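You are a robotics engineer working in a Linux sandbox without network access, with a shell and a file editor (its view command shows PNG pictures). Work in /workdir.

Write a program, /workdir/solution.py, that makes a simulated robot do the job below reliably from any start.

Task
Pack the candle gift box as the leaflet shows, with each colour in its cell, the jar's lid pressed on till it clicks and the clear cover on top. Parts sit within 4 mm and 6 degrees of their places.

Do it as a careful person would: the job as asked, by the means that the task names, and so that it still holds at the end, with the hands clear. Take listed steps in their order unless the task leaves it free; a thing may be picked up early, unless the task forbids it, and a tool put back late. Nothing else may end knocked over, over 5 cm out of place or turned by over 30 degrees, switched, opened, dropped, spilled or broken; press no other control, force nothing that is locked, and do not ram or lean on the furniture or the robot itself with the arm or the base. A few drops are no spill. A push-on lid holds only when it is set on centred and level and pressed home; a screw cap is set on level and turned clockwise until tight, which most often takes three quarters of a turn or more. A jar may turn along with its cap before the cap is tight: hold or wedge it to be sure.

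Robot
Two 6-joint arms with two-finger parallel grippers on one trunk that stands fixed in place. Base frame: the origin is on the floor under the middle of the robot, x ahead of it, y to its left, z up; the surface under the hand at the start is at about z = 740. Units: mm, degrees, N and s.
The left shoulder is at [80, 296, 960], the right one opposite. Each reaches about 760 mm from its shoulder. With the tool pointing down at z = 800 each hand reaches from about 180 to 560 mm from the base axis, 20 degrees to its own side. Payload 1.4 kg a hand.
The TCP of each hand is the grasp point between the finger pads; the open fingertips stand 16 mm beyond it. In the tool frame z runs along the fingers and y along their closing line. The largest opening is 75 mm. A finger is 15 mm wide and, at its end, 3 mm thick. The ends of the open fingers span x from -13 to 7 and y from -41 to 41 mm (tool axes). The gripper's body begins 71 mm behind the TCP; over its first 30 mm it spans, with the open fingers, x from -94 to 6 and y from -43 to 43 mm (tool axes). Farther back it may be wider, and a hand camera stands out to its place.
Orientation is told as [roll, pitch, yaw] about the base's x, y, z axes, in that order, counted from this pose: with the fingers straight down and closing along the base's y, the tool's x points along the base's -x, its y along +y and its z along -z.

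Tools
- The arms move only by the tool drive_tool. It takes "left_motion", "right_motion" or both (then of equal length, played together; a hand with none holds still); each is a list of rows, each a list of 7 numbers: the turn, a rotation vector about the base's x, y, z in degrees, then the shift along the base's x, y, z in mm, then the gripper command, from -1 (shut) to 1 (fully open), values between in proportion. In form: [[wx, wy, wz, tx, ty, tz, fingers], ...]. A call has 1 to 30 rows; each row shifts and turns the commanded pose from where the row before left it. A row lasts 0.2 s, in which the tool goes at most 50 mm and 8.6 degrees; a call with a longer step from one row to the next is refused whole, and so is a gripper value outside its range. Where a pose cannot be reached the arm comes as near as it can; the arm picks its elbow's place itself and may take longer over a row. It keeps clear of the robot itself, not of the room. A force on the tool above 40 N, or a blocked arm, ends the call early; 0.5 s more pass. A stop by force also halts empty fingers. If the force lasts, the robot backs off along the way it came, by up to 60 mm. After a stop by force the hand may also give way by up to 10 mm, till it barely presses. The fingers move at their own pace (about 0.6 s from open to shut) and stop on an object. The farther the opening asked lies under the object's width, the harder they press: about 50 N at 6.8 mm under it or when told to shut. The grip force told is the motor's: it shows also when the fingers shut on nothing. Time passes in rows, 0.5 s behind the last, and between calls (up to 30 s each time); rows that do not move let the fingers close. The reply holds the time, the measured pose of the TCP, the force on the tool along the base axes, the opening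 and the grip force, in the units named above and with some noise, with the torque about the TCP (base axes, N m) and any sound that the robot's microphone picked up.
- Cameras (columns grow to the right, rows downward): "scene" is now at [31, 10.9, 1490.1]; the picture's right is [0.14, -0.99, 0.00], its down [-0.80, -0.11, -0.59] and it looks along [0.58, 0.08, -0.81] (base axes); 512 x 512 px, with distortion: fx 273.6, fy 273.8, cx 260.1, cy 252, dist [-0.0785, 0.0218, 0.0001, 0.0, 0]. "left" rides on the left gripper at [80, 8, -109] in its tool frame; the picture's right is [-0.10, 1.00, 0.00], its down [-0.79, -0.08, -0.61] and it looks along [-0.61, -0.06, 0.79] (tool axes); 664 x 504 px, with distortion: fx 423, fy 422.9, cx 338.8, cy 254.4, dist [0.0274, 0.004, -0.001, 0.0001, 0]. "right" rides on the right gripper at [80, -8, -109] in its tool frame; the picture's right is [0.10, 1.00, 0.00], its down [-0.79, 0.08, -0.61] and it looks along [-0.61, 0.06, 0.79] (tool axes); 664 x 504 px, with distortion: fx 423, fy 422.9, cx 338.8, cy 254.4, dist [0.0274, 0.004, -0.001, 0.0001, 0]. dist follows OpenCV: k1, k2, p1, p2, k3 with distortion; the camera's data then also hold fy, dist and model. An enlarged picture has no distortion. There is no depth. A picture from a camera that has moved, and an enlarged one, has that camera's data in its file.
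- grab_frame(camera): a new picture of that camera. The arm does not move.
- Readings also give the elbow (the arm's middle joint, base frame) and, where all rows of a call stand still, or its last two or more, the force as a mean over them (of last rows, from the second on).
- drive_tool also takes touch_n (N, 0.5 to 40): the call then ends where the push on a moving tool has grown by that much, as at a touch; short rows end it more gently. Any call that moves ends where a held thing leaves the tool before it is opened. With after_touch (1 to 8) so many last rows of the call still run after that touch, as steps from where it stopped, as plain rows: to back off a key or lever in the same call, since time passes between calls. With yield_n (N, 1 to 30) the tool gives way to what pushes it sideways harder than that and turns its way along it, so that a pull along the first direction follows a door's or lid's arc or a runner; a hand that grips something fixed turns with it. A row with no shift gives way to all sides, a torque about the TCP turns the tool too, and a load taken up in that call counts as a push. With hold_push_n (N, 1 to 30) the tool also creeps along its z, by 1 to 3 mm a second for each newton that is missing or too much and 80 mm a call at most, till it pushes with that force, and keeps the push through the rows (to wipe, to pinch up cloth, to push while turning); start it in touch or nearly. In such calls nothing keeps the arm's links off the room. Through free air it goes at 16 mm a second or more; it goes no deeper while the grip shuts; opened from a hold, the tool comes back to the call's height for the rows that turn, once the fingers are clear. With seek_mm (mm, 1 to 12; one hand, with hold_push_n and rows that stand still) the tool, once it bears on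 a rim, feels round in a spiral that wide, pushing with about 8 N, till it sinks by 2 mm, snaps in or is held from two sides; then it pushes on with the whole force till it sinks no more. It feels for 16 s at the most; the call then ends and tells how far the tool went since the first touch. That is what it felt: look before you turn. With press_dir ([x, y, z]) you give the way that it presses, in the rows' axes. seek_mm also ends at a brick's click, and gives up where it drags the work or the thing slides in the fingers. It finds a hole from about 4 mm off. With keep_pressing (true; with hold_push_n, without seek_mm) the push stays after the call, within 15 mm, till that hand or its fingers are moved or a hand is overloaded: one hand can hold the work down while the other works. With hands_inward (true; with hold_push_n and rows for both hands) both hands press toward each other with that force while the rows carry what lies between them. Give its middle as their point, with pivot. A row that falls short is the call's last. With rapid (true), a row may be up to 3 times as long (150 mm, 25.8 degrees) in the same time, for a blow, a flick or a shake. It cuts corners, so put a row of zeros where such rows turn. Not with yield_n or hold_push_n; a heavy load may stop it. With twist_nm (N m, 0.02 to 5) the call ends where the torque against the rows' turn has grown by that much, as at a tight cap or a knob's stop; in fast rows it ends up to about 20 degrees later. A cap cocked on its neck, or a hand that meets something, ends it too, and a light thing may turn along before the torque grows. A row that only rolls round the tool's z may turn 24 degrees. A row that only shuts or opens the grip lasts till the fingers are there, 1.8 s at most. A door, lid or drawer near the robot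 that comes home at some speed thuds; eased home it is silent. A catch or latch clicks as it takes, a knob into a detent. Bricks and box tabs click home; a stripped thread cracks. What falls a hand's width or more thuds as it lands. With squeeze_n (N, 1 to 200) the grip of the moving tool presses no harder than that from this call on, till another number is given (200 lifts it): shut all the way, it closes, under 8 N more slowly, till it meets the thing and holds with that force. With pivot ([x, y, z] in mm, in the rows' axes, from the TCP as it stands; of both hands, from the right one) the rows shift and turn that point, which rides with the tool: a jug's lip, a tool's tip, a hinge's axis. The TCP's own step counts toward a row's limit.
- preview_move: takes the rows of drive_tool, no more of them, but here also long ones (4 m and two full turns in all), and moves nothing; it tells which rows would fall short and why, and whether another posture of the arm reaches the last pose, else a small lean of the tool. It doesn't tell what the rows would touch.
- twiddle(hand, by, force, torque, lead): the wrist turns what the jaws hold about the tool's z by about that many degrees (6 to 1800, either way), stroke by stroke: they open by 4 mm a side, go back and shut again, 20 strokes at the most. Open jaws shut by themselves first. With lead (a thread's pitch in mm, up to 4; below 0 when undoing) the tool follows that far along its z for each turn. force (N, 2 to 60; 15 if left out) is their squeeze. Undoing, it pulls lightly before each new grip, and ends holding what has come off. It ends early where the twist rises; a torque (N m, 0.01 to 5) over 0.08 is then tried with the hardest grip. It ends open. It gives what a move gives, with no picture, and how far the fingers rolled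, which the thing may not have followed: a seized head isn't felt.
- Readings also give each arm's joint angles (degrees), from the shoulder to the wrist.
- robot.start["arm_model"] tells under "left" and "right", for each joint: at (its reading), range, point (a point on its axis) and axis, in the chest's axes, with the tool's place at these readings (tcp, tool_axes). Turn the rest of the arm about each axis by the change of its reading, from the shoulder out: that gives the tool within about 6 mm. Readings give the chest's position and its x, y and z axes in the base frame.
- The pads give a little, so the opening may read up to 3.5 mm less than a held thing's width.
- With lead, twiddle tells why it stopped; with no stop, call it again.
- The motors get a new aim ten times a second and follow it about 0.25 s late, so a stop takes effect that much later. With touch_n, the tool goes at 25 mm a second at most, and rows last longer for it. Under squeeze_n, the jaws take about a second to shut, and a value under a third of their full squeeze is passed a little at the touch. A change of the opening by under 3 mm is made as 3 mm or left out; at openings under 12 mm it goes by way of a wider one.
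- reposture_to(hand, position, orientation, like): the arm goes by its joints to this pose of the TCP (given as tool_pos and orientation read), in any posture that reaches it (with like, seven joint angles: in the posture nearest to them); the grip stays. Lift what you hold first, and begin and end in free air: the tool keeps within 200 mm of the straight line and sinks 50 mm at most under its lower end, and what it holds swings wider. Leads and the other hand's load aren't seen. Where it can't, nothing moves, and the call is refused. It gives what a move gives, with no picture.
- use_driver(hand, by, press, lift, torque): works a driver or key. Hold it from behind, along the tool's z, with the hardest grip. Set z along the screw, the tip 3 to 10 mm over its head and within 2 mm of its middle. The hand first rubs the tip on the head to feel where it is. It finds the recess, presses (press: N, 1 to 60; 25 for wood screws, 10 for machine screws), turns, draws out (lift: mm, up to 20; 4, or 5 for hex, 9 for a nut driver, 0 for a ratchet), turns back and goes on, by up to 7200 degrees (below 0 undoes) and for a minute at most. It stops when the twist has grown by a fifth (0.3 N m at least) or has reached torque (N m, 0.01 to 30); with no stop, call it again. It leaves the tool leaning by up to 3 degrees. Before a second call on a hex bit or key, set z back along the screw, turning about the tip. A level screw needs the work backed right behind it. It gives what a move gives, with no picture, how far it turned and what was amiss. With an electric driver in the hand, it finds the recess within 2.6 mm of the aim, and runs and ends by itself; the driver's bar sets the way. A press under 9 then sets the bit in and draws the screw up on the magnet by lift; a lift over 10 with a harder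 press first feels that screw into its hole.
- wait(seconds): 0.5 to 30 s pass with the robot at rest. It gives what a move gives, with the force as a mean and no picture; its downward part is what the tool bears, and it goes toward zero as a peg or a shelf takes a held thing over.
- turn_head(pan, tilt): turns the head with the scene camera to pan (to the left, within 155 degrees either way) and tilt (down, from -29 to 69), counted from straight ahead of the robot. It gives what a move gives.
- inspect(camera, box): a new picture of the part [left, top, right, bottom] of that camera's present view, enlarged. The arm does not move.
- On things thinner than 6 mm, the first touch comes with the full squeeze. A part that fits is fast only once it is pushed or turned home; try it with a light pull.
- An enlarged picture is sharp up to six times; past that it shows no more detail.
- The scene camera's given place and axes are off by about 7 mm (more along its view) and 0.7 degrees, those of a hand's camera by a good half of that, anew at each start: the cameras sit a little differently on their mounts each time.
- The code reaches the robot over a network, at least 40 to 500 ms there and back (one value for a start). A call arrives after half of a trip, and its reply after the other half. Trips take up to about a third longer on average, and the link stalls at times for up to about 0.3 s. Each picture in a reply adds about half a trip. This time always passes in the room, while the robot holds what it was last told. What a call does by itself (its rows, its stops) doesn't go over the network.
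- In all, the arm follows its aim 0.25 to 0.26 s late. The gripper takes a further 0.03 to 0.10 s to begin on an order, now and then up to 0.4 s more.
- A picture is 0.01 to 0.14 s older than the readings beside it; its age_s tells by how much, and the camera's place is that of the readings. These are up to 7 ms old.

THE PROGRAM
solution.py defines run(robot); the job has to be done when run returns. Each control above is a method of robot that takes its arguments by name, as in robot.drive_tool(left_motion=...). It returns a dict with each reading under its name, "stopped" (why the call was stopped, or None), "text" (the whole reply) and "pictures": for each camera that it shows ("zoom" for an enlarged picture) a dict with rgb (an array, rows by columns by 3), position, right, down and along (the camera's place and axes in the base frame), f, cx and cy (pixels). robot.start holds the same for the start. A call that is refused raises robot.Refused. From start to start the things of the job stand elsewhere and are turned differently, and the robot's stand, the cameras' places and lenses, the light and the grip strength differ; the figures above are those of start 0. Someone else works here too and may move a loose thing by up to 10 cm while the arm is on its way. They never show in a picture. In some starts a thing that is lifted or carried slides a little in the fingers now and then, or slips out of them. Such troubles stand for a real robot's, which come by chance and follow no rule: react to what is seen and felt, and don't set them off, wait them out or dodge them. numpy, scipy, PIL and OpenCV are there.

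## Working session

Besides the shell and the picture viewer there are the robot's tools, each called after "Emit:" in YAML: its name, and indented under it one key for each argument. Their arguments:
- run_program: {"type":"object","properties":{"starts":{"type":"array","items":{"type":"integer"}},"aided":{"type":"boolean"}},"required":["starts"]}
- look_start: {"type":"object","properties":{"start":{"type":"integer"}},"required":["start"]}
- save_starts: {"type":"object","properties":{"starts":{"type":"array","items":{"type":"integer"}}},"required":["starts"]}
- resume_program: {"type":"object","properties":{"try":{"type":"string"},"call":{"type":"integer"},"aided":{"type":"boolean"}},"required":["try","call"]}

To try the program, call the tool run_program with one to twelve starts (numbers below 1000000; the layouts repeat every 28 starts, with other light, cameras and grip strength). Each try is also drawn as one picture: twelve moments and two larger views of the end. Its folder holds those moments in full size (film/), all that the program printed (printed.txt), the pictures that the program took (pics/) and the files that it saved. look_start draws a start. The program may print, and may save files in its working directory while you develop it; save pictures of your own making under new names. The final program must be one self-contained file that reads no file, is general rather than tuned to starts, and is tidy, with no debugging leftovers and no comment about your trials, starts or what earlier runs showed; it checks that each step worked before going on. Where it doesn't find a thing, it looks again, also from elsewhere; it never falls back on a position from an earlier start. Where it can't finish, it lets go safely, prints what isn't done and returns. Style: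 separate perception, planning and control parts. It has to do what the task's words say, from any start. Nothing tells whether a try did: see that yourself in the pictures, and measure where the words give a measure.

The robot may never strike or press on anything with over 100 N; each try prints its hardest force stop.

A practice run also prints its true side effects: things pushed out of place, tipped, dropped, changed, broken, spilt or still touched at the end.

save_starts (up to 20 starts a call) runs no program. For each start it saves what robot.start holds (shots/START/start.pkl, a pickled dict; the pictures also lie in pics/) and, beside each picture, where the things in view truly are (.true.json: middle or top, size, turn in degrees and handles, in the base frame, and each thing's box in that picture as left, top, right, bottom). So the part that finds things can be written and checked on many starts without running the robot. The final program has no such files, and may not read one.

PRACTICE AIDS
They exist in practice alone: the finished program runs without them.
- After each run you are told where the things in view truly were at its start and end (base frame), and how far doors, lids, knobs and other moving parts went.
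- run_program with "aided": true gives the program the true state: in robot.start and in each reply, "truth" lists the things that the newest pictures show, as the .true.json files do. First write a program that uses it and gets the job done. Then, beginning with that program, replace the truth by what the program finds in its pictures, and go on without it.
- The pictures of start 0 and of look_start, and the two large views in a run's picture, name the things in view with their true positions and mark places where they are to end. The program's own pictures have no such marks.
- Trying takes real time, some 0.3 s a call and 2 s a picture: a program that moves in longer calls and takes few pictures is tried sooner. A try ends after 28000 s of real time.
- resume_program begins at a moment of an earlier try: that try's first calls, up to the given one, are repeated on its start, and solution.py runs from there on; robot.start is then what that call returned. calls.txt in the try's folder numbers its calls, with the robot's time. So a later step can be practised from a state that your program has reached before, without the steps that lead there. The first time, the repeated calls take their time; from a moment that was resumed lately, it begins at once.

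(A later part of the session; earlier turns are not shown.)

View /tmp/o.png

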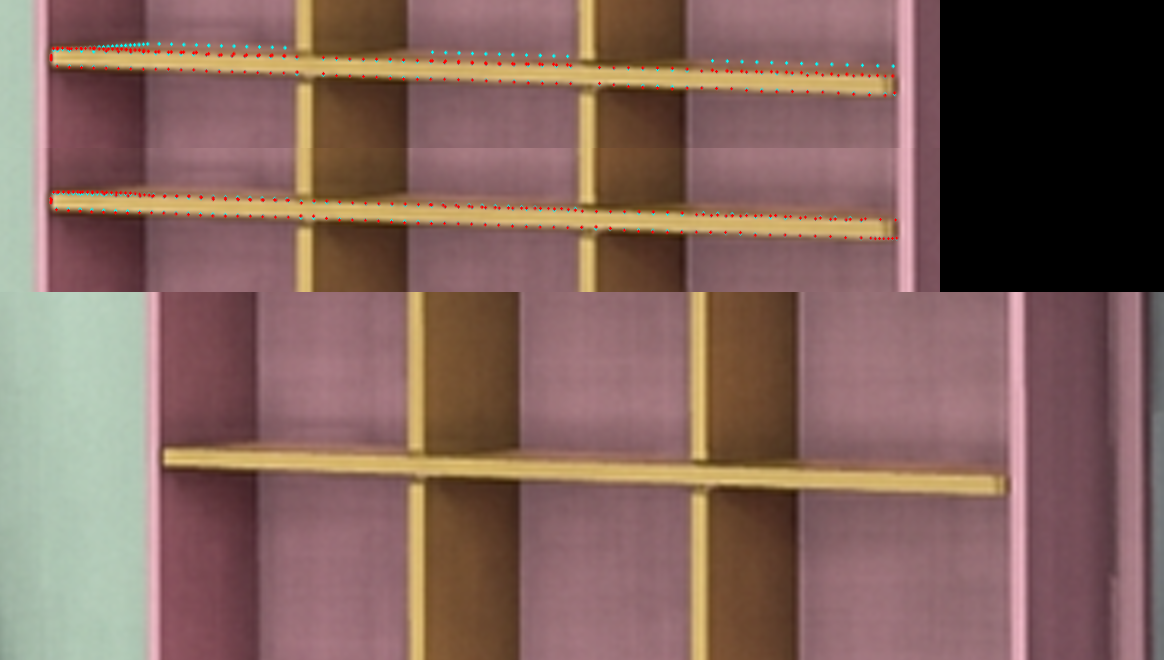

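```bash
cd /workdir; wc -l src/*.py; ls runs | tail -8
```

```text
    84 src/close.py
   217 src/ctl.py
    42 src/devlog.py
   164 src/job.py
   160 src/kin.py
   235 src/models.py
    28 src/p2.py
    24 src/p3.py
    27 src/p4.py
    79 src/p5.py
   106 src/p6.py
   114 src/p7.py
    16 src/p8.py
    21 src/p9.py
   312 src/plan.py
    37 src/probelib.py
   418 src/scene.py
   127 src/track.py
   268 src/vis.py
   216 src/work.py
  2695 total
015_start3
016_start3
017_start0
017_start3
018_start0
018_start1
018_start10
018_start3
```

```bash
cd /workdir; cat src/models.py
```

```text
from vis import *

# ---------------------------------------------------------------- perception: the shapes of the parts
# Every part's frame has its origin under its middle, with z up.

BOARD_Z, TABLE_Z = 749.0, 740.0
FLANGE, BOX_OUT, BOX_IN = np.array([102.0, 96.0]), np.array([96.0, 90.0]), np.array([93.0, 87.0])
FLANGE_TOP, BOX_FLOOR, BOX_TOP = 4.0, 5.0, 39.0
PITCH = np.array([62.0, 58.0])
BOARD_HALF, MAT_HALF = np.array([150.0, 440.0]), np.array([145.7, 435.3])
RACK = {"long": [(35.0, 106.0, 0.0), (35.0, 139.0, 0.0)], "short": [(35.0, 172.0, 0.0), (35.0, 205.0, 0.0)]}
CARD_HEIGHT, CARD_HALF = 34.0, 1.5
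KNOT_TOP = 90.0
# Half the length, half the width and the height of each kind of part.
SIZES = {"short": (86.0, CARD_HALF, CARD_HEIGHT), "long": (92.0, CARD_HALF, CARD_HEIGHT), "jar": (23.0, 23.0, 48.0),
         "lid": (23.0, 23.0, 16.0), "tulip": (22.0, 22.0, 54.0), "cover": (94.0, 100.0, 72.0)}
CARDS, ROUND = ("short", "long"), ("jar", "lid", "tulip")
WAX = {"orange": ORANGE, "green": GREEN, "blue": BLUE, "pink": PINK}
WAX_PROFILE = [(12.0, 8.5), (16.2, 16.0), (18.1, 24.0), (18.3, 37.2)]
LEAFLET_HALF, LEAFLET_HEIGHT, LEAFLET_SLOPE = 210.5, 301.0, 60.0
FINGER_FRONT, FINGER_TIP = 6.5, 15.8
FULL_OPENING = 75.0


def box_blocks():
    blocks = [[[-FLANGE[0], -FLANGE[1], 0], [FLANGE[0], FLANGE[1], FLANGE_TOP]]]
    for axis in (0, 1):
        for sign in (1, -1):
            out, along = np.eye(3)[axis] * sign, np.eye(3)[1 - axis] * BOX_OUT[1 - axis]
            corners = np.array([out * BOX_IN[axis] - along, out * BOX_OUT[axis] + along + UP * BOX_TOP])
            blocks.append([corners.min(0), corners.max(0)])
    return blocks


def box_edges(eye, covers=()):
    """Rim, flange and floor lines of the box; covers are further blocks that hide them."""
    edges = Edges()
    for axis in (0, 1):
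        for sign in (1, -1):
            out, along = np.eye(3)[axis] * sign, np.eye(3)[1 - axis]
            lines = [(BOX_OUT, BOX_TOP, -out, RED), (BOX_IN, BOX_TOP, out, RED)]
            lines.append((FLANGE, 0.0, UP, PINK) if eye @ out > FLANGE[axis] else (FLANGE, FLANGE_TOP, -out, PINK))
            if eye @ out < BOX_IN[axis] - 10:
                lines.append((BOX_IN, FLANGE_TOP + 0.3, -out, RED))
            for half, z, high, kind in lines:
                middle = out * half[axis] + UP * z
                edges.line(middle - along * half[1 - axis], middle + along * half[1 - axis], high, kind,
                           8.0 if half is BOX_IN and z < BOX_TOP else 4.0)
    for x in PITCH[0] / 2 * np.array([1, -1]):
        for sign in (1, -1):
            if eye[1] * sign < BOX_IN[1] - 30:
                for dx, side in ((5.6, -1), (1.8, 1), (-1.8, -1), (-5.6, 1)):
                    foot = np.array([x + dx, sign * (BOX_IN[1] - 6), 0])
                    edges.line(foot + UP * 16, foot + UP * 28, [side, 0, 0], LIGHT, 3.0)
    return edges.without_hidden(eye, box_blocks() + list(covers))


def card_edges(eye, kind):
    """Outline and top face of a divider, with its length along x."""
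    half = SIZES[kind][0]
    slot = PITCH[1] / 2 if kind == "short" else PITCH[0] / 2
    whole, broken = [(-half, half)], [(-half, -slot - 5), (5 - slot, slot - 5), (slot + 5, half)]
    top, bottom = (broken, whole) if kind == "short" else (whole, broken)
    edges = Edges()
    for sign in (1, -1):
        y = sign * CARD_HALF
        facing = eye[1] * sign > CARD_HALF
        for a, b in top:
            edges.line([a, y, CARD_HEIGHT], [b, y, CARD_HEIGHT], [0, -sign, 0], LIGHT if facing else CARD, 3.0)
        for a, b in bottom if facing else []:
            edges.line([a, y, 0], [b, y, 0], UP, CARD, 3.0)
        x = sign * half
        if eye[0] * sign > half:
            for side in (1, -1):
                if eye[1] * side <= CARD_HALF:
                    edges.line([x, side * CARD_HALF, 1], [x, side * CARD_HALF, CARD_HEIGHT], [0, -side, 0], CARD, 1.5)
            edges.line([x, -0.6, 0], [x, 0.6, 0], UP, CARD, 0.2)
        else:
            if abs(eye[1]) > CARD_HALF:
                y = math.copysign(CARD_HALF, eye[1])
                edges.line([x, y, 1], [x, y, CARD_HEIGHT], [-sign, 0, 0], CARD, 1.5)
            edges.line([x, -0.6, CARD_HEIGHT], [x, 0.6, CARD_HEIGHT], [-sign, 0, 0], CARD, 0.2)
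    return edges


def card_places(kind):
    """Where the dividers of a kind stand in the box's frame."""
    if kind == "short":
        return [pose(axis_rot(2, 90), (s * PITCH[0] / 2, 0, BOX_FLOOR)) for s in (1, -1)]
    return [pose(None, (0, s * PITCH[1] / 2, BOX_FLOOR)) for s in (-1, 1)]


def wax_edges(eye, colour):
    return Edges().outline(eye, WAX_PROFILE, WAX[colour])


def tulip_edges(eye, colour):
    """The wax, its yellow heart and the glass's rim of six lobes."""
    def rim(angles):
        dip = 1 - np.abs(np.cos(3 * angles)) ** 0.77
        radius = 21.8 - 1.6 * dip
        return np.stack([radius * np.cos(angles), radius * np.sin(angles), 55.3 - 5.1 * dip], 1)

    angles = np.radians(np.arange(2.5, 360, 5))
    angles = angles[np.abs(np.cos(3 * angles)) > 0.15]
    along = rim(angles + 1e-3) - rim(angles)
    edges = Edges().add(rim(angles), along / np.linalg.norm(along, axis=1, keepdims=True), UP, WIRE)
    edges = edges.without_hidden(eye, [[[-17, -17, 16], [17, 17, 38]]])
    wax = wax_edges(eye, colour).rows
    if unit(eye - UP * 42.5)[2] > 0.3:
        edges.ball(eye, UP * 42.5, 3.9, YELLOW)
    else:
        wax = wax[wax[:, 2] > WAX_PROFILE[0][1]]
        edges.outline(eye, [(12.6, 0.0), (13.0, 4.5)], LIGHT, -1)
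        edges.rows = edges.rows[np.abs(edges.rows[:, 2] - 4.5) > 0.1]
    return Edges(np.vstack([wax, edges.rows]))


def jar_edges(eye):
    edges = Edges().outline(eye, [(22.0, 0.0), (22.9, 1.0), (22.9, 46.8), (22.0, 47.8)], ANY)
    if eye[2] > 55:
        edges.ring(19.3, 47.1, (1, 0), PALE).ring(22.9, 47.4, (-0.7, 0.7), LIGHT, lambda out: out @ eye > 30)
    return edges


def lid_edges(eye):
    edges = Edges().outline(eye, [(22.8, 6.0), (22.8, 14.6), (21.8, 15.8)], COOL, -1, 1.8)
    return edges.ring(22.8, 14.9, (-0.7, 0.7), ANY, lambda out: out @ eye > 30)


def cover_edges(eye):
    """The dark trim round the foot, and the ribbon, which runs along x."""
    edges = Edges()
    for s in (1, -1):
        edges.line([-93, s * 99, 2.5], [93, s * 99, 2.5], UP, TRIM)
        for u in (1, -1):
            edges.line([s * 93, u * 99, 2.5], [s * 93, u * 9, 2.5], UP, TRIM)
            edges.line([s * 42, u * 5, 71.2], [s * 93, u * 5, 71.2], [0, u, 0], PALE, 3.0)
            if abs(eye[0] - s * 93) > 0.25 * norm(eye):
                edges.line([s * 93.5, u * 5, 6], [s * 93.5, u * 5, 70], [0, u, 0], PALE, 3.0)
        if eye[0] * s < 93:
            edges.line([s * 93.5, -3, 71.2], [s * 93.5, 3, 71.2], [s, 0, 0], PALE, 1.0)
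    return edges.without_hidden(eye, [[[-37, -10, 72], [37, 10, KNOT_TOP]]])


def board_edges(eye):
    edges = Edges()
    for axis in (0, 1):
        for sign in (1, -1):
            out, along = np.eye(3)[axis] * sign, np.eye(3)[1 - axis] * (MAT_HALF[1 - axis] - 12)
            edges.line(out * MAT_HALF[axis] - along, out * MAT_HALF[axis] + along, out, ORANGE, 8.0 - 4.0 * axis)
    return edges


def leaflet_edges(eye):
    """The lines that frame the leaflet's eight pictures; x runs up the sheet."""
    edges = Edges()
    for x in (7.0, 138.7, 270.7):
        edges.line([x, -201.2, 0], [x, 202.6, 0], [1, 0, 0], WIRE, 6.0)
    for y in (202.6, 102.1, 0.4, -100.7, -201.2):
        edges.line([7.0, y, 0], [270.7, y, 0], [0, 1, 0], WIRE, 6.0)
    return edges


class Part:
    """A loose part, its pose, and the covariance of that pose about the part's middle."""

    def __init__(self, kind, place, colour=None):
        self.kind, self.pose, self.colour = kind, place, colour
        self.size = np.array(SIZES[kind])
        self.to_middle = pose(None, UP * self.size[2] / 2)
        self.cov = np.eye(6)
        self.share = 0.0

    @property
    def name(self):
        return " ".join(filter(None, (self.colour, self.kind, "divider" if self.kind in CARDS else None)))

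    @property
    def middle(self):
        return apply(self.pose, UP * self.size[2] / 2)

    def nudged(self, place, six):
        return nudged(place @ self.to_middle, six) @ inv(self.to_middle)

    def edges(self, eye):
        if self.kind in CARDS:
            return card_edges(eye, self.kind)
        if self.kind == "tulip":
            return tulip_edges(eye, self.colour)
        return {"jar": jar_edges, "lid": lid_edges, "cover": cover_edges}[self.kind](eye)

    def corners(self):
        """Points whose convex hull is the part, in its own frame."""
        x, y, height = self.size
        if self.kind not in ROUND:
            return np.array([[a, b, z] for a in (-x, x) for b in (-y, y) for z in (0, height)])
        levels = [(13, 0), (20, 22), (x, height)] if self.kind == "tulip" else [(x, 0), (x, height)]
        return np.vstack([axis_rot(2, np.arange(0, 360, 30))[:, :, 0] * r + UP * z for r, z in levels])

    def screen(self, frame):
        """A block in the given frame that stands for the part where it hides other things."""
        points = apply(inv(frame) @ self.pose, self.corners() * ([0.8, 0.8, 1] if self.kind in ROUND else 1))
        return [points.min(0), points.max(0)]


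def finger_edges(opening):
    """Outline of the two fingers as the hand's camera sees it, in the tool frame."""
    outer = np.array([[FINGER_FRONT, 3.0, 13.3], [FINGER_FRONT, 8.05, -13.5], [FINGER_FRONT, 19.86, -41.2]])
    inner = np.array([[2.4, 0, FINGER_TIP], [-4.5, 0, FINGER_TIP], [-13.6, 0, 6.0], [-20.6, 0, -3.1]])
    edges = Edges()
    for sign in (1, -1):
        for curve, high in ((outer, [0, sign, 0]), (inner, [-1, 0, 1])):
            curve = (curve + [0, opening / 2, 0]) * [1, sign, 1]
            for a, b in zip(curve, curve[1:]):
                edges.line(a, b, high, LIGHT, 1.0)
    return edges


def finger_solids(opening):
    """Corner points of the convex pieces of both fingers, in the tool frame."""
    tip = [[6.5, 0, 15.8], [-4.5, 0, 15.8], [6.5, 3, 15.8], [-4.5, 3, 15.8], [6.5, 0, -13.5], [6.5, 8, -13.5], [-32, 0, -13.5]]
    root = [[6.5, 0, -13.5], [6.5, 8, -13.5], [-32, 0, -13.5], [6.5, 25, -52], [6.5, 25, -70], [6.5, 0, -70], [-60, 0, -43]]
    return [(np.array(piece, float) + [0, opening / 2, 0]) * [1, sign, 1] for piece in (tip, root) for sign in (1, -1)]


def block_out(view, solids, margin=4):
    """Marks the pixels covered by convex solids (points in the camera's axes) as unusable."""
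    mask = np.zeros((view.height, view.width), np.uint8)
    for points in solids:
        points = points[points[:, 2] > 5]
        if len(points) >= 3:
            pixels = np.clip(view.project(points), -4000, 4000).astype(np.int32)
            cv2.fillConvexPoly(mask, cv2.convexHull(pixels), 1)
    view.blocked = view.blocked | (cv2.dilate(mask, np.ones((2 * margin + 1,) * 2, np.uint8)) > 0)
```

```bash
cd /workdir; cat src/scene.py
```

```text
from track import *

# ---------------------------------------------------------------- perception: finding the things on the table

# The ranges of hue, saturation and value of each colour, once the board's mat is made neutral.
TINTS = {"orange": (12, 42, 0.50, 1, 0.3, 9), "green": (80, 145, 0.27, 1, 0.13, 9), "blue": (190, 228, 0.25, 1, 0.13, 9),
         "pink": (318, 358, 0.27, 0.5, 0.25, 9), "purple": (240, 305, 0.11, 1, 0.13, 9), "wood": (12, 36, 0.26, 0.6, 0.15, 0.72),
         "crimson": (325, 365, 0.48, 1, 0.13, 9)}
ENOUGH = {"short": 0.42, "long": 0.42, "jar": 0.55, "lid": 0.55, "tulip": 0.46, "cover": 0.36}
STOCK = {("short", None): 2, ("long", None): 2, ("jar", None): 1, ("lid", None): 1, ("cover", None): 1,
         **{("tulip", colour): 2 for colour in WAX}}
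CELLS = [(i, j) for i in (1, 0, -1) for j in (1, 0, -1) if i or j]
# The leaflet's view from above, on the sheet, and the weights that bring out each of its inks.
SCHEME_MIDDLE, SCHEME_HALF, SCHEME_PITCH = np.array([[64.6, -151.2, 0], [48.5, 45.7, 0], [29.4, 27.5, 0]])
INKS = {"orange": (0.8, 0.4, -1.2), "green": (-0.7, 1.2, -0.5), "blue": (-1, 0, 1), "pink": (0.5, -1, 0.5)}
LYING_TILT, LYING_HEIGHT = 84.0, 19.0


class NotFound(Exception):
    """Something that the job needs is not in the pictures."""


def flat(place, x):
    """The pose turned about z and shifted along the table."""
    return nudged(place, [0, 0, x[0], x[1], x[2], 0])


def grid_of(xs, ys, z):
    return np.stack(np.meshgrid(xs, ys, [z], indexing="ij"), -1)[:, :, 0]


def peaks(image, least, apart):
    rows, columns = np.nonzero((image > least) & (image >= cv2.dilate(image, np.ones((2 * int(apart) + 1,) * 2))))
    found = []
    for pixel in np.stack([columns, rows], 1)[np.argsort(-image[rows, columns])]:
        if all(norm(pixel - other) > apart for other in found):
            found.append(pixel)
    return found


def fit_part(part, view, starts, spread, model=None, reaches=(7, 4, 2.5, 2)):
    """Fits the part from each of these poses; gives (merit, pose, fit), the best first."""
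    results = []
    for start in starts:
        edges = model(start) if model else part.edges
        sight = Sight(view, edges, lambda x: inv(view.camera) @ part.nudged(start, x))
        fit = fit_edges([sight], np.zeros(6), spread, reaches)
        fit.share *= min(1.0, sight.seen / 0.5)
        results.append((fit.share - 0.002 * fit.surprise, part.nudged(start, fit.x), fit))
    return sorted(results, key=lambda result: -result[0])


def spins(place, angles=(0, 20, 40)):
    return [place @ pose(axis_rot(2, angle)) for angle in angles]


class Scene:
    """What lies where, as the head camera shows it. The box, as first seen, anchors all poses."""

    def __init__(self, robot):
        self.robot = robot
        self.error = np.zeros(6)
        self.balance = np.ones(3, np.float32)
        self.wide = self.box = self.board = self.leaflet = self.scheme = None
        self.views, self.parts = [], []
        self.lifted, self.clicked = None, False

    def look(self, centre=None, half=0):
        """The whole view, or that many pixels to each side of a point, enlarged."""
        window = None
        if centre is not None:
            pixel = np.clip(self.wide.pixels_of(centre), half, [self.wide.width - half, self.wide.height - half])
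            window = np.r_[pixel - half, pixel + half].round()
        view = take_picture(self.robot, "scene", window)
        view.camera = nudged(view.told, self.error)
        if centre is None:
            self.wide = view
        return view

    def tint(self, colours, name):
        low, high = np.reshape(TINTS[name], (3, 2)).T
        hsv = cv2.cvtColor(colours * self.balance, cv2.COLOR_RGB2HSV)
        hsv[..., 0] = (hsv[..., 0] - low[0]) % 360 + low[0]
        return ((hsv >= low) & (hsv <= high)).all(-1).astype(np.float32)

    # The furniture of the job: box, board and leaflet.

    def spot_box(self):
        """The middle of the pink square in the whole view."""
        points = grid_of(np.arange(100, 950, 4.0), np.arange(-560, 560, 4.0), BOARD_Z + 20)
        colours = sample(self.wide.soft, self.wide.pixels_of(points))
        pink = np.clip((colours[..., 0] - colours[..., 1]) / (colours[..., 0] + 0.1), 0, 0.14)
        merit = cv2.blur(pink, (49, 47)) - 0.8 * cv2.blur(pink, (69, 67))
        return points[np.unravel_index(merit.argmax(), merit.shape)] * [1, 1, 0] + UP * BOARD_Z

    def box_model(self):
        screens = self.screens()
        return lambda eye: box_edges(eye, screens)

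    def anchor(self):
        """Finds the box, and with it how the head camera truly sits."""
        self.error = np.zeros(6)
        self.look()
        guess = pose(None, self.spot_box())
        view = self.look(guess[:3, 3], 52)
        sight = Sight(view, box_edges, lambda x: inv(nudged(view.told, x[:6])) @ flat(guess, x[6:]))
        fits = []
        for yaw in (0, 7, -7, 14, -14):
            start = np.r_[np.zeros(6), yaw, 0, 0]
            for turn in best_shifts(sight, start, 60, 2, (-2, 0, 2)):
                pixel = view.project(exp_rot(turn) @ apply(inv(view.told), guess[:3, 3]))
                start[7:] = (view.on_level(pixel, BOARD_Z) - guess[:3, 3])[:2]
                fits.append(fit_edges([sight], start, [0.7] * 3 + [7] * 3 + [5, 60, 60], (14, 10, 6, 4, 2.5, 2, 2)))
            best = max(fits, key=lambda f: f.score, default=None)
            if best and best.share > 0.55:
                break
        if best is None or best.share < 0.45:
            raise NotFound("the box")
        self.error, self.box = best.x[:6], flat(guess, best.x[6:])
        self.wide.camera = nudged(self.wide.told, self.error)
        self.find_board()

    def find_board(self):
        guess = self.box @ pose(None, (-35, 25, 0))
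        views = [self.look(apply(guess, (0, y, 0)), 85) for y in (-290, 290)]
        sights = [Sight(v, board_edges, lambda x, v=v: inv(v.camera) @ flat(guess, x)) for v in views]
        fit = fit_edges(sights, np.zeros(3), [5, 60, 60], (10, 6, 3, 2))
        for turn in best_shifts(sights[0], np.zeros(3), 110, 4, (-8, -4, 0, 4, 8)) if fit.share < 0.45 else []:
            seen = apply(guess, (0, -290, 0))
            pixel = views[0].project(exp_rot(turn) @ apply(inv(views[0].camera), seen))
            start = np.r_[0, (views[0].on_level(pixel, BOARD_Z) - seen)[:2]]
            fit = max(fit, fit_edges(sights, start, [5, 60, 60], (30, 20, 10, 6, 3, 2)), key=lambda f: f.score)
        if fit.share < 0.3:
            raise NotFound("the board")
        self.board = flat(guess, fit.x)
        points = apply(self.board, grid_of(np.linspace(-135, 135, 15), np.linspace(-420, 420, 40), 0))
        colours = sample(self.wide.soft, self.wide.pixels_of(points)).reshape(-1, 3)
        self.grey = np.median(colours[saturation(colours) < 0.2], 0)
        self.balance = (np.array([0.60, 0.62, 0.65]) / self.grey).astype(np.float32)

    def find_leaflet(self):
        """Locates the leaflet behind the board and reads its view from above."""
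        guess = self.board @ pose(axis_rot(1, -LEAFLET_SLOPE), (230, -25, TABLE_Z + 2 - BOARD_Z))
        view = self.look(apply(guess, (140, 0, 0)), 85)
        grey = view.soft.mean(2)
        dark = cv2.GaussianBlur(np.minimum(cv2.morphologyEx(grey, cv2.MORPH_BLACKHAT, np.ones((7, 7))), 0.12), (0, 0), 1.5)
        lines = leaflet_edges(None).rows[::3, :3]
        shifts = grid_of(np.arange(-60, 61, 3.0), np.arange(-90, 91, 3.0), 0).reshape(-1, 1, 3)
        found = []
        for yaw in np.arange(-15, 15.1, 1.0):
            merit = sample(dark, view.pixels_of(apply(flat(guess, (yaw, 0, 0)), lines) + shifts)).mean(1)
            found.append((merit.max(), yaw, *shifts[merit.argmax(), 0, :2]))
        start = flat(guess, max(found)[1:])
        sight = Sight(view, leaflet_edges, lambda x: inv(view.camera) @ nudged(start, x))
        fit = fit_edges([sight], np.zeros(6), [0.5, 1, 2, 5, 5, 1], (5, 3, 2))
        if fit.share < 0.4:
            raise NotFound("the leaflet")
        self.leaflet = nudged(start, fit.x)

    def read_leaflet(self):
        """Reads the colour of each cell from the leaflet's view from above."""
        view = self.look(apply(self.leaflet, SCHEME_MIDDLE), 43)

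        def colours_at(points):
            return sample(view.soft, view.pixels_of(apply(self.leaflet, points))) * self.balance

        side = np.linspace(-1, 1, 21)
        border = np.array([[*point, 0] for s in side for point in ((s, 1), (s, -1), (1, s), (-1, s))])
        middles = grid_of(np.arange(-14, 14.1), np.arange(-14, 14.1), 0).reshape(-1, 1, 3) + SCHEME_MIDDLE
        outside, inside = (colours_at(middles + border * (SCHEME_HALF + by))[..., 1].mean(1) for by in (1.5, -1.5))
        middle = middles[(outside - inside).argmax(), 0]
        ring = np.vstack([axis_rot(2, np.arange(0, 360, 10))[:, :, 0] * radius for radius in (6.5, 7.5, 8.5)])
        colours = colours_at(np.array([middle + SCHEME_PITCH * (*cell, 0) + ring for cell in CELLS]))
        likeness = np.percentile((colours / colours.mean(2, keepdims=True)) @ np.array(list(INKS.values())).T, 75, axis=1)
        scheme = {CELLS[i]: colour for colour, column in zip(INKS, likeness.T) for i in np.argsort(-column)[:2]}
        if (outside - inside).max() < 0.2 or len(scheme) < len(CELLS):
            raise NotFound("the leaflet's colours")
        self.scheme = scheme

    def follow_box(self, view, search=True):
        """Measures the box again, since it is loose, and takes its contents along; tells whether it was found."""
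        sight = Sight(view, self.box_model(), lambda x: inv(view.camera) @ flat(self.box, x))
        fit = fit_edges([sight], np.zeros(3), [3, 20, 20], (8, 4, 2.5, 2))
        for yaw in (0, 12, -12, 24, -24) if search else ():
            for turn in best_shifts(sight, np.r_[yaw, 0, 0], 70, 3, (-4, 0, 4)) if fit.share < 0.45 else []:
                pixel = view.project(exp_rot(turn) @ apply(inv(view.camera), self.box[:3, 3]))
                start = np.r_[yaw, (view.on_level(pixel, BOARD_Z) - self.box[:3, 3])[:2]]
                fit = max(fit, fit_edges([sight], start, [20, 60, 60], (20, 12, 8, 4, 2.5, 2)), key=lambda f: f.score)
        log("   box", view.name, "score %.0f share %.2f" % (fit.score, fit.share), fit.x)
        if fit.share < 0.33 or fit.score < 30:
            return False
        self.move_box(flat(self.box, fit.x))
        return True

    def move_box(self, place):
        for part in self.parts:
            if self.in_box(part.middle):
                part.pose = place @ inv(self.box) @ part.pose
        self.box = place

    # The loose parts.

    def in_box(self, point, margin=0.0):
        return bool((np.abs(apply(inv(self.box), point)[:2]) < BOX_OUT + margin).all())

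    def board_depth(self, point):
        """How far a point lies inside the board's edge, and the way out over the nearest edge."""
        local = apply(inv(self.board), point)[:2]
        room = BOARD_HALF - np.abs(local)
        axis = int(room.argmin())
        return room[axis], self.board[:3, axis] * np.sign(local[axis])

    def ground(self, point):
        if self.in_box(point):
            return BOARD_Z + BOX_FLOOR
        return BOARD_Z if self.board_depth(point)[0] > 0 else TABLE_Z

    def on_table(self, point):
        x, y, _ = apply(inv(self.board), point)
        return -215 < x < 560 and -640 < y < 620

    def before_leaflet(self, view, pixel):
        """Whether this pixel shows the leaflet."""
        eye, ray = apply(inv(self.leaflet), view.camera[:3, 3]), (inv(self.leaflet) @ view.camera)[:3, :3] @ view.rays(pixel)
        x, y, _ = eye - ray * eye[2] / ray[2]
        return 0 < x < LEAFLET_HEIGHT and abs(y) < LEAFLET_HALF

    def screens(self, skip=None):
        """Blocks in the box's frame for the parts in and round it."""
        return [p.screen(self.box) for p in self.parts if p is not skip and p.kind != "cover" and self.in_box(p.middle, 60)]

    def visible(self, part):
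        """The part's edges at a pose, without those that the box and its neighbours hide."""
        def model(place):
            blocks = box_blocks()[1:] + self.screens(part) if self.in_box(place[:3, 3], 40) else []
            if part.kind in ROUND:
                blocks = [b for b in blocks if not (np.abs(apply(inv(self.box), place[:3, 3]) - np.mean(b, 0))[:2] < 12).all()
                          or part.kind == "jar"]
            into = inv(self.box) @ place
            return lambda eye: part.edges(eye).without_hidden(eye, blocks, into)
        return model

    def best_view(self, point):
        """The sharpest picture that shows the point well inside its frame."""
        def merit(view):
            pixel = view.pixels_of(point)
            room = min(pixel.min(), view.width - pixel.max()) / view.focal[0] * norm(point - view.camera[:3, 3])
            return min(room, 60) + 1e-3 * view.focal[0]
        return max(self.views, key=merit)

    def unrest(self, part, place):
        """By how many millimetres a round part at this pose would hang in the air or stick in the board."""
        if part.kind not in ROUND or self.in_box(place[:3, 3]):
            return 0.0
        points = apply(place, part.corners())
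        depth = (BOARD_HALF - np.abs(apply(inv(self.board), points)[:, :2])).min(1)
        over_board, over_table = np.maximum(points[:, 2] - BOARD_Z, -depth).min(), points[:, 2].min() - TABLE_Z
        hanging = min(over_table, max(over_board, -self.board_depth(place[:3, 3])[0]))
        return max(0.0, -over_board - 2.5, -over_table - 2.5, hanging - 2.5)

    def measure(self, part, trials, margin=0.03):
        """Tries (poses, spread) in turn till one fits well; a later one has to fit better by the margin."""
        best = None
        for starts, spread in trials:
            starts = starts() if callable(starts) else starts
            if not starts:
                continue
            view = self.best_view(apply(starts[0], UP * part.size[2] / 2))
            results = fit_part(part, view, starts, spread, self.visible(part))
            result = max(((merit - 0.04 * self.unrest(part, place), place, fit) for merit, place, fit in results), key=lambda r: r[0])
            if best is None or result[0] > best[0] + margin:
                best = result
            if best[0] > ENOUGH[part.kind] + (0.2 if part.kind == "tulip" else 0.35):
                break
        if best is None or best[0] < ENOUGH[part.kind]:
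            return False
        part.share, part.pose, part.cov = best[0], best[1], best[2].cov
        return True

    def round_trials(self, part, view, pixel):
        """The ways in which a round part that shows at this pixel may stand, lean or lie."""
        height = {"tulip": 31.0, "jar": 41.0, "lid": 14.0}[part.kind]
        ground = self.ground(view.on_level(pixel, BOARD_Z + height))
        mark = view.on_level(pixel, ground + height)
        turns = (0, 20, 40) if part.kind == "tulip" else (0,)
        trials = [(spins(pose(None, mark - UP * height), turns), [0.4, 0.4, 20, 8, 8, 0.7])]
        depth, out = self.board_depth(mark)
        if -45 < depth < 20:
            other = BOARD_Z + TABLE_Z - ground
            trials.append((spins(pose(None, view.on_level(pixel, other + height) - UP * height), turns), trials[0][1]))
            mark = view.on_level(pixel, TABLE_Z + 4 + height)
            leaning = [pose(exp_rot(np.cross(UP, out) * tilt), mark) @ pose(None, -UP * height) for tilt in (7, 15, 23, 30)]
            trials.append((leaning if part.kind != "tulip" else spins(leaning[1]), [4, 4, 20, 8, 8, 2]))
        if part.kind == "lid" and self.in_box(mark):
            trials.append(([pose(None, view.on_level(pixel, ground + 58) - UP * height)], [8, 8, 1, 6, 6, 4]))
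        if part.kind == "tulip":
            trials.append((lambda: self.lying_starts(part, view, view.on_level(pixel, ground + LYING_HEIGHT)), [5, 5, 8, 5, 5, 2.5]))
        return trials

    def lying_starts(self, part, view, mark):
        starts = [pose(axis_rot(2, heading) @ axis_rot(1, LYING_TILT), mark) @ pose(None, -UP * 24) for heading in range(0, 360, 30)]
        ranked = fit_part(part, view, starts, [2, 2, 20, 8, 8, 2], lambda _: lambda eye: wax_edges(eye, part.colour), (7, 4, 2.5))
        return [s for _, place, _ in ranked[:3] for s in spins(place, (0, 15, 30, 45))]

    def missing(self, kind, colour=None):
        return STOCK[kind, colour] - sum((p.kind, p.colour) == (kind, colour) for p in self.parts + [self.lifted] if p)

    def lift(self, part):
        self.parts.remove(part)
        self.lifted = part

    def set_down(self, part, place):
        part.pose = place
        self.parts.append(part)

    @property
    def covered(self):
        return any(p.kind == "cover" and self.in_box(p.middle) for p in self.parts)

    def under_lid(self, part):
        return part.kind == "jar" and any(p.kind == "lid" and norm((p.pose - part.pose)[:2, 3]) < 12 for p in self.parts)

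    def explained(self, view, pixel):
        """Whether a known round part covers this pixel."""
        return any(cv2.pointPolygonTest(cv2.convexHull(view.pixels_of(apply(p.pose, p.corners() * [0.8, 0.8, 0.75])).astype(np.float32)),
                                        (float(pixel[0]), float(pixel[1])), False) > 0 for p in self.parts if p.kind in ROUND)

    def search_round(self):
        """Looks for missing candles and the lid at patches of their colours."""
        for kind, colour, tint in [("jar", None, "purple")] + [("tulip", c, c) for c in WAX] + [("lid", None, "wood")]:
            spots = []
            for view in self.views if self.missing(kind, colour) > 0 else []:
                scale = view.focal[0] / norm(self.box[:3, 3] - view.camera[:3, 3])
                patches = cv2.GaussianBlur(self.tint(view.soft, tint), (0, 0), 9 * scale)
                patches -= 0.9 * cv2.GaussianBlur(patches, (0, 0), 30 * scale)
                spots += [(patches[pixel[1], pixel[0]], view, pixel) for pixel in peaks(patches, 0.2, 18 * scale)]
            tried = 0
            for _, view, pixel in sorted(spots, key=lambda spot: -spot[0]):
                mark = view.on_level(pixel, BOARD_Z + 25)
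                if not self.on_table(mark) or self.before_leaflet(view, pixel) or self.explained(view, pixel):
                    continue
                part, tried = Part(kind, None, colour), tried + 1
                if self.measure(part, self.round_trials(part, view, pixel)) and self.stands_alone(part):
                    self.parts.append(part)
                if self.missing(kind, colour) < 1 or tried > 10:
                    break

    def stands_alone(self, part):
        return all(norm(part.middle - other.middle) > 24 for other in self.parts if other.kind in ROUND and other is not part)

    def search_cards(self):
        """Looks for missing dividers in the rack and at their places in the box."""
        for kind in CARDS:
            for place in [self.board @ pose(None, at) for at in RACK[kind]] + [self.box @ at for at in card_places(kind)]:
                taken = any(p.kind in CARDS and norm((p.pose - place)[:2, 3]) < 12 for p in self.parts)
                card = Part(kind, place)
                if self.missing(kind) > 0 and not taken and self.confirm(card):
                    self.parts.append(card)

    def search_cover(self):
        """Finds the cover by its ribbon, whose bow is the widest crimson patch."""
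        for view in self.views:
            if self.missing("cover") < 1:
                return
            scale = view.focal[0] / norm(self.box[:3, 3] - view.camera[:3, 3])
            crimson = self.tint(view.soft, "crimson")
            near = cv2.GaussianBlur(crimson, (0, 0), 2.5 * scale)
            ribbon = np.array([[x, 0, 72 + 12 * (abs(x) < 36)] for x in range(-90, 91, 6)], float)
            trim = cover_edges(UP * 500).rows
            points = np.vstack([ribbon, trim[trim[:, 9] == TRIM][::4, :3]])
            for pixel in peaks(cv2.GaussianBlur(crimson, (0, 0), 14 * scale), 0.2, 50 * scale)[:3]:
                mark = view.on_level(pixel, BOARD_Z + 80)
                if not self.on_table(mark) or self.before_leaflet(view, pixel):
                    continue
                shifts = grid_of(np.arange(-30, 31, 3.0), np.arange(-30, 31, 3.0), -80).reshape(-1, 1, 3) + mark
                found = []
                for yaw in range(0, 180, 3):
                    merit = sample(near, view.pixels_of(points @ axis_rot(2, yaw).T + shifts)).mean(1)
                    found.append((merit.max(), yaw, shifts[merit.argmax(), 0]))
                starts = [pose(axis_rot(2, yaw), at) for _, yaw, at in sorted(found, key=lambda f: -f[0])[:3]]
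                cover = Part("cover", None)
                if self.missing("cover") and self.measure(cover, [(starts, [2.5, 2.5, 4, 6, 6, 3])]) and self.confirm(cover):
                    self.parts.append(cover)

    def confirm(self, part):
        """Measures a known part again where it is thought to be."""
        if part.kind in CARDS:
            raised = [shifted(part.pose, UP * z) for z in (6, 12, 18, 26, 33)] if self.in_box(part.middle) else []
            return self.measure(part, [([part.pose], [0.5, 0.5, 0.5, 1.2, 1.2, 1.5]), (raised, [1, 4, 1, 2, 2, 4])], 0.12)
        ground = BOARD_Z + FLANGE_TOP if part.kind == "cover" and self.in_box(part.middle) else self.ground(part.middle)
        level = pose(axis_rot(2, yaw_of(part.pose)), (*part.pose[:2, 3], ground))
        free = [3, 3, 5, 4, 4, 2]
        if tilt_of(part.pose) > 2.5 or abs(part.pose[2, 3] - ground) > (5 if part.kind == "cover" else 3):
            return self.measure(part, [([part.pose], free)])
        if part.kind == "cover":
            return self.measure(part, [([level], [0.05, 0.05, 4, 5, 5, 0.05]), ([part.pose], free)])
        spread = [0.4, 0.4, 20, 5, 5, 0.5]
        return self.measure(part, [([level], spread), (spins(level, (20, 40) if part.kind == "tulip" else ()), spread),
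                                   ([level], [8, 8, 20, 5, 5, 3])])

    def survey(self, wider=False):
        """New pictures of the table; brings the box and all parts up to date."""
        view = self.look(apply(self.box, (-45, 0, 20)), 62)
        if not self.follow_box(view):
            self.look()
            self.move_box(pose(self.board[:3, :3], self.spot_box()))
            view = self.look(apply(self.box, (-45, 0, 20)), 62)
            if not self.follow_box(view):
                raise NotFound("the box")
        spots = [(10, -380), (10, 330)] + [(330, -420), (330, 400), (-120, -420), (-120, 450)] * wider
        self.views = [view] + [self.look(apply(self.board, (x, y, 20)), 88) for x, y in spots]
        for part in sorted(self.parts, key=lambda p: p.kind not in ("cover", "lid")):
            hidden = self.under_lid(part) or (self.covered and part.kind != "cover")
            if not hidden and not self.confirm(part):
                self.parts.remove(part)
        self.search_cards()
        self.search_cover()
        self.search_round()
```

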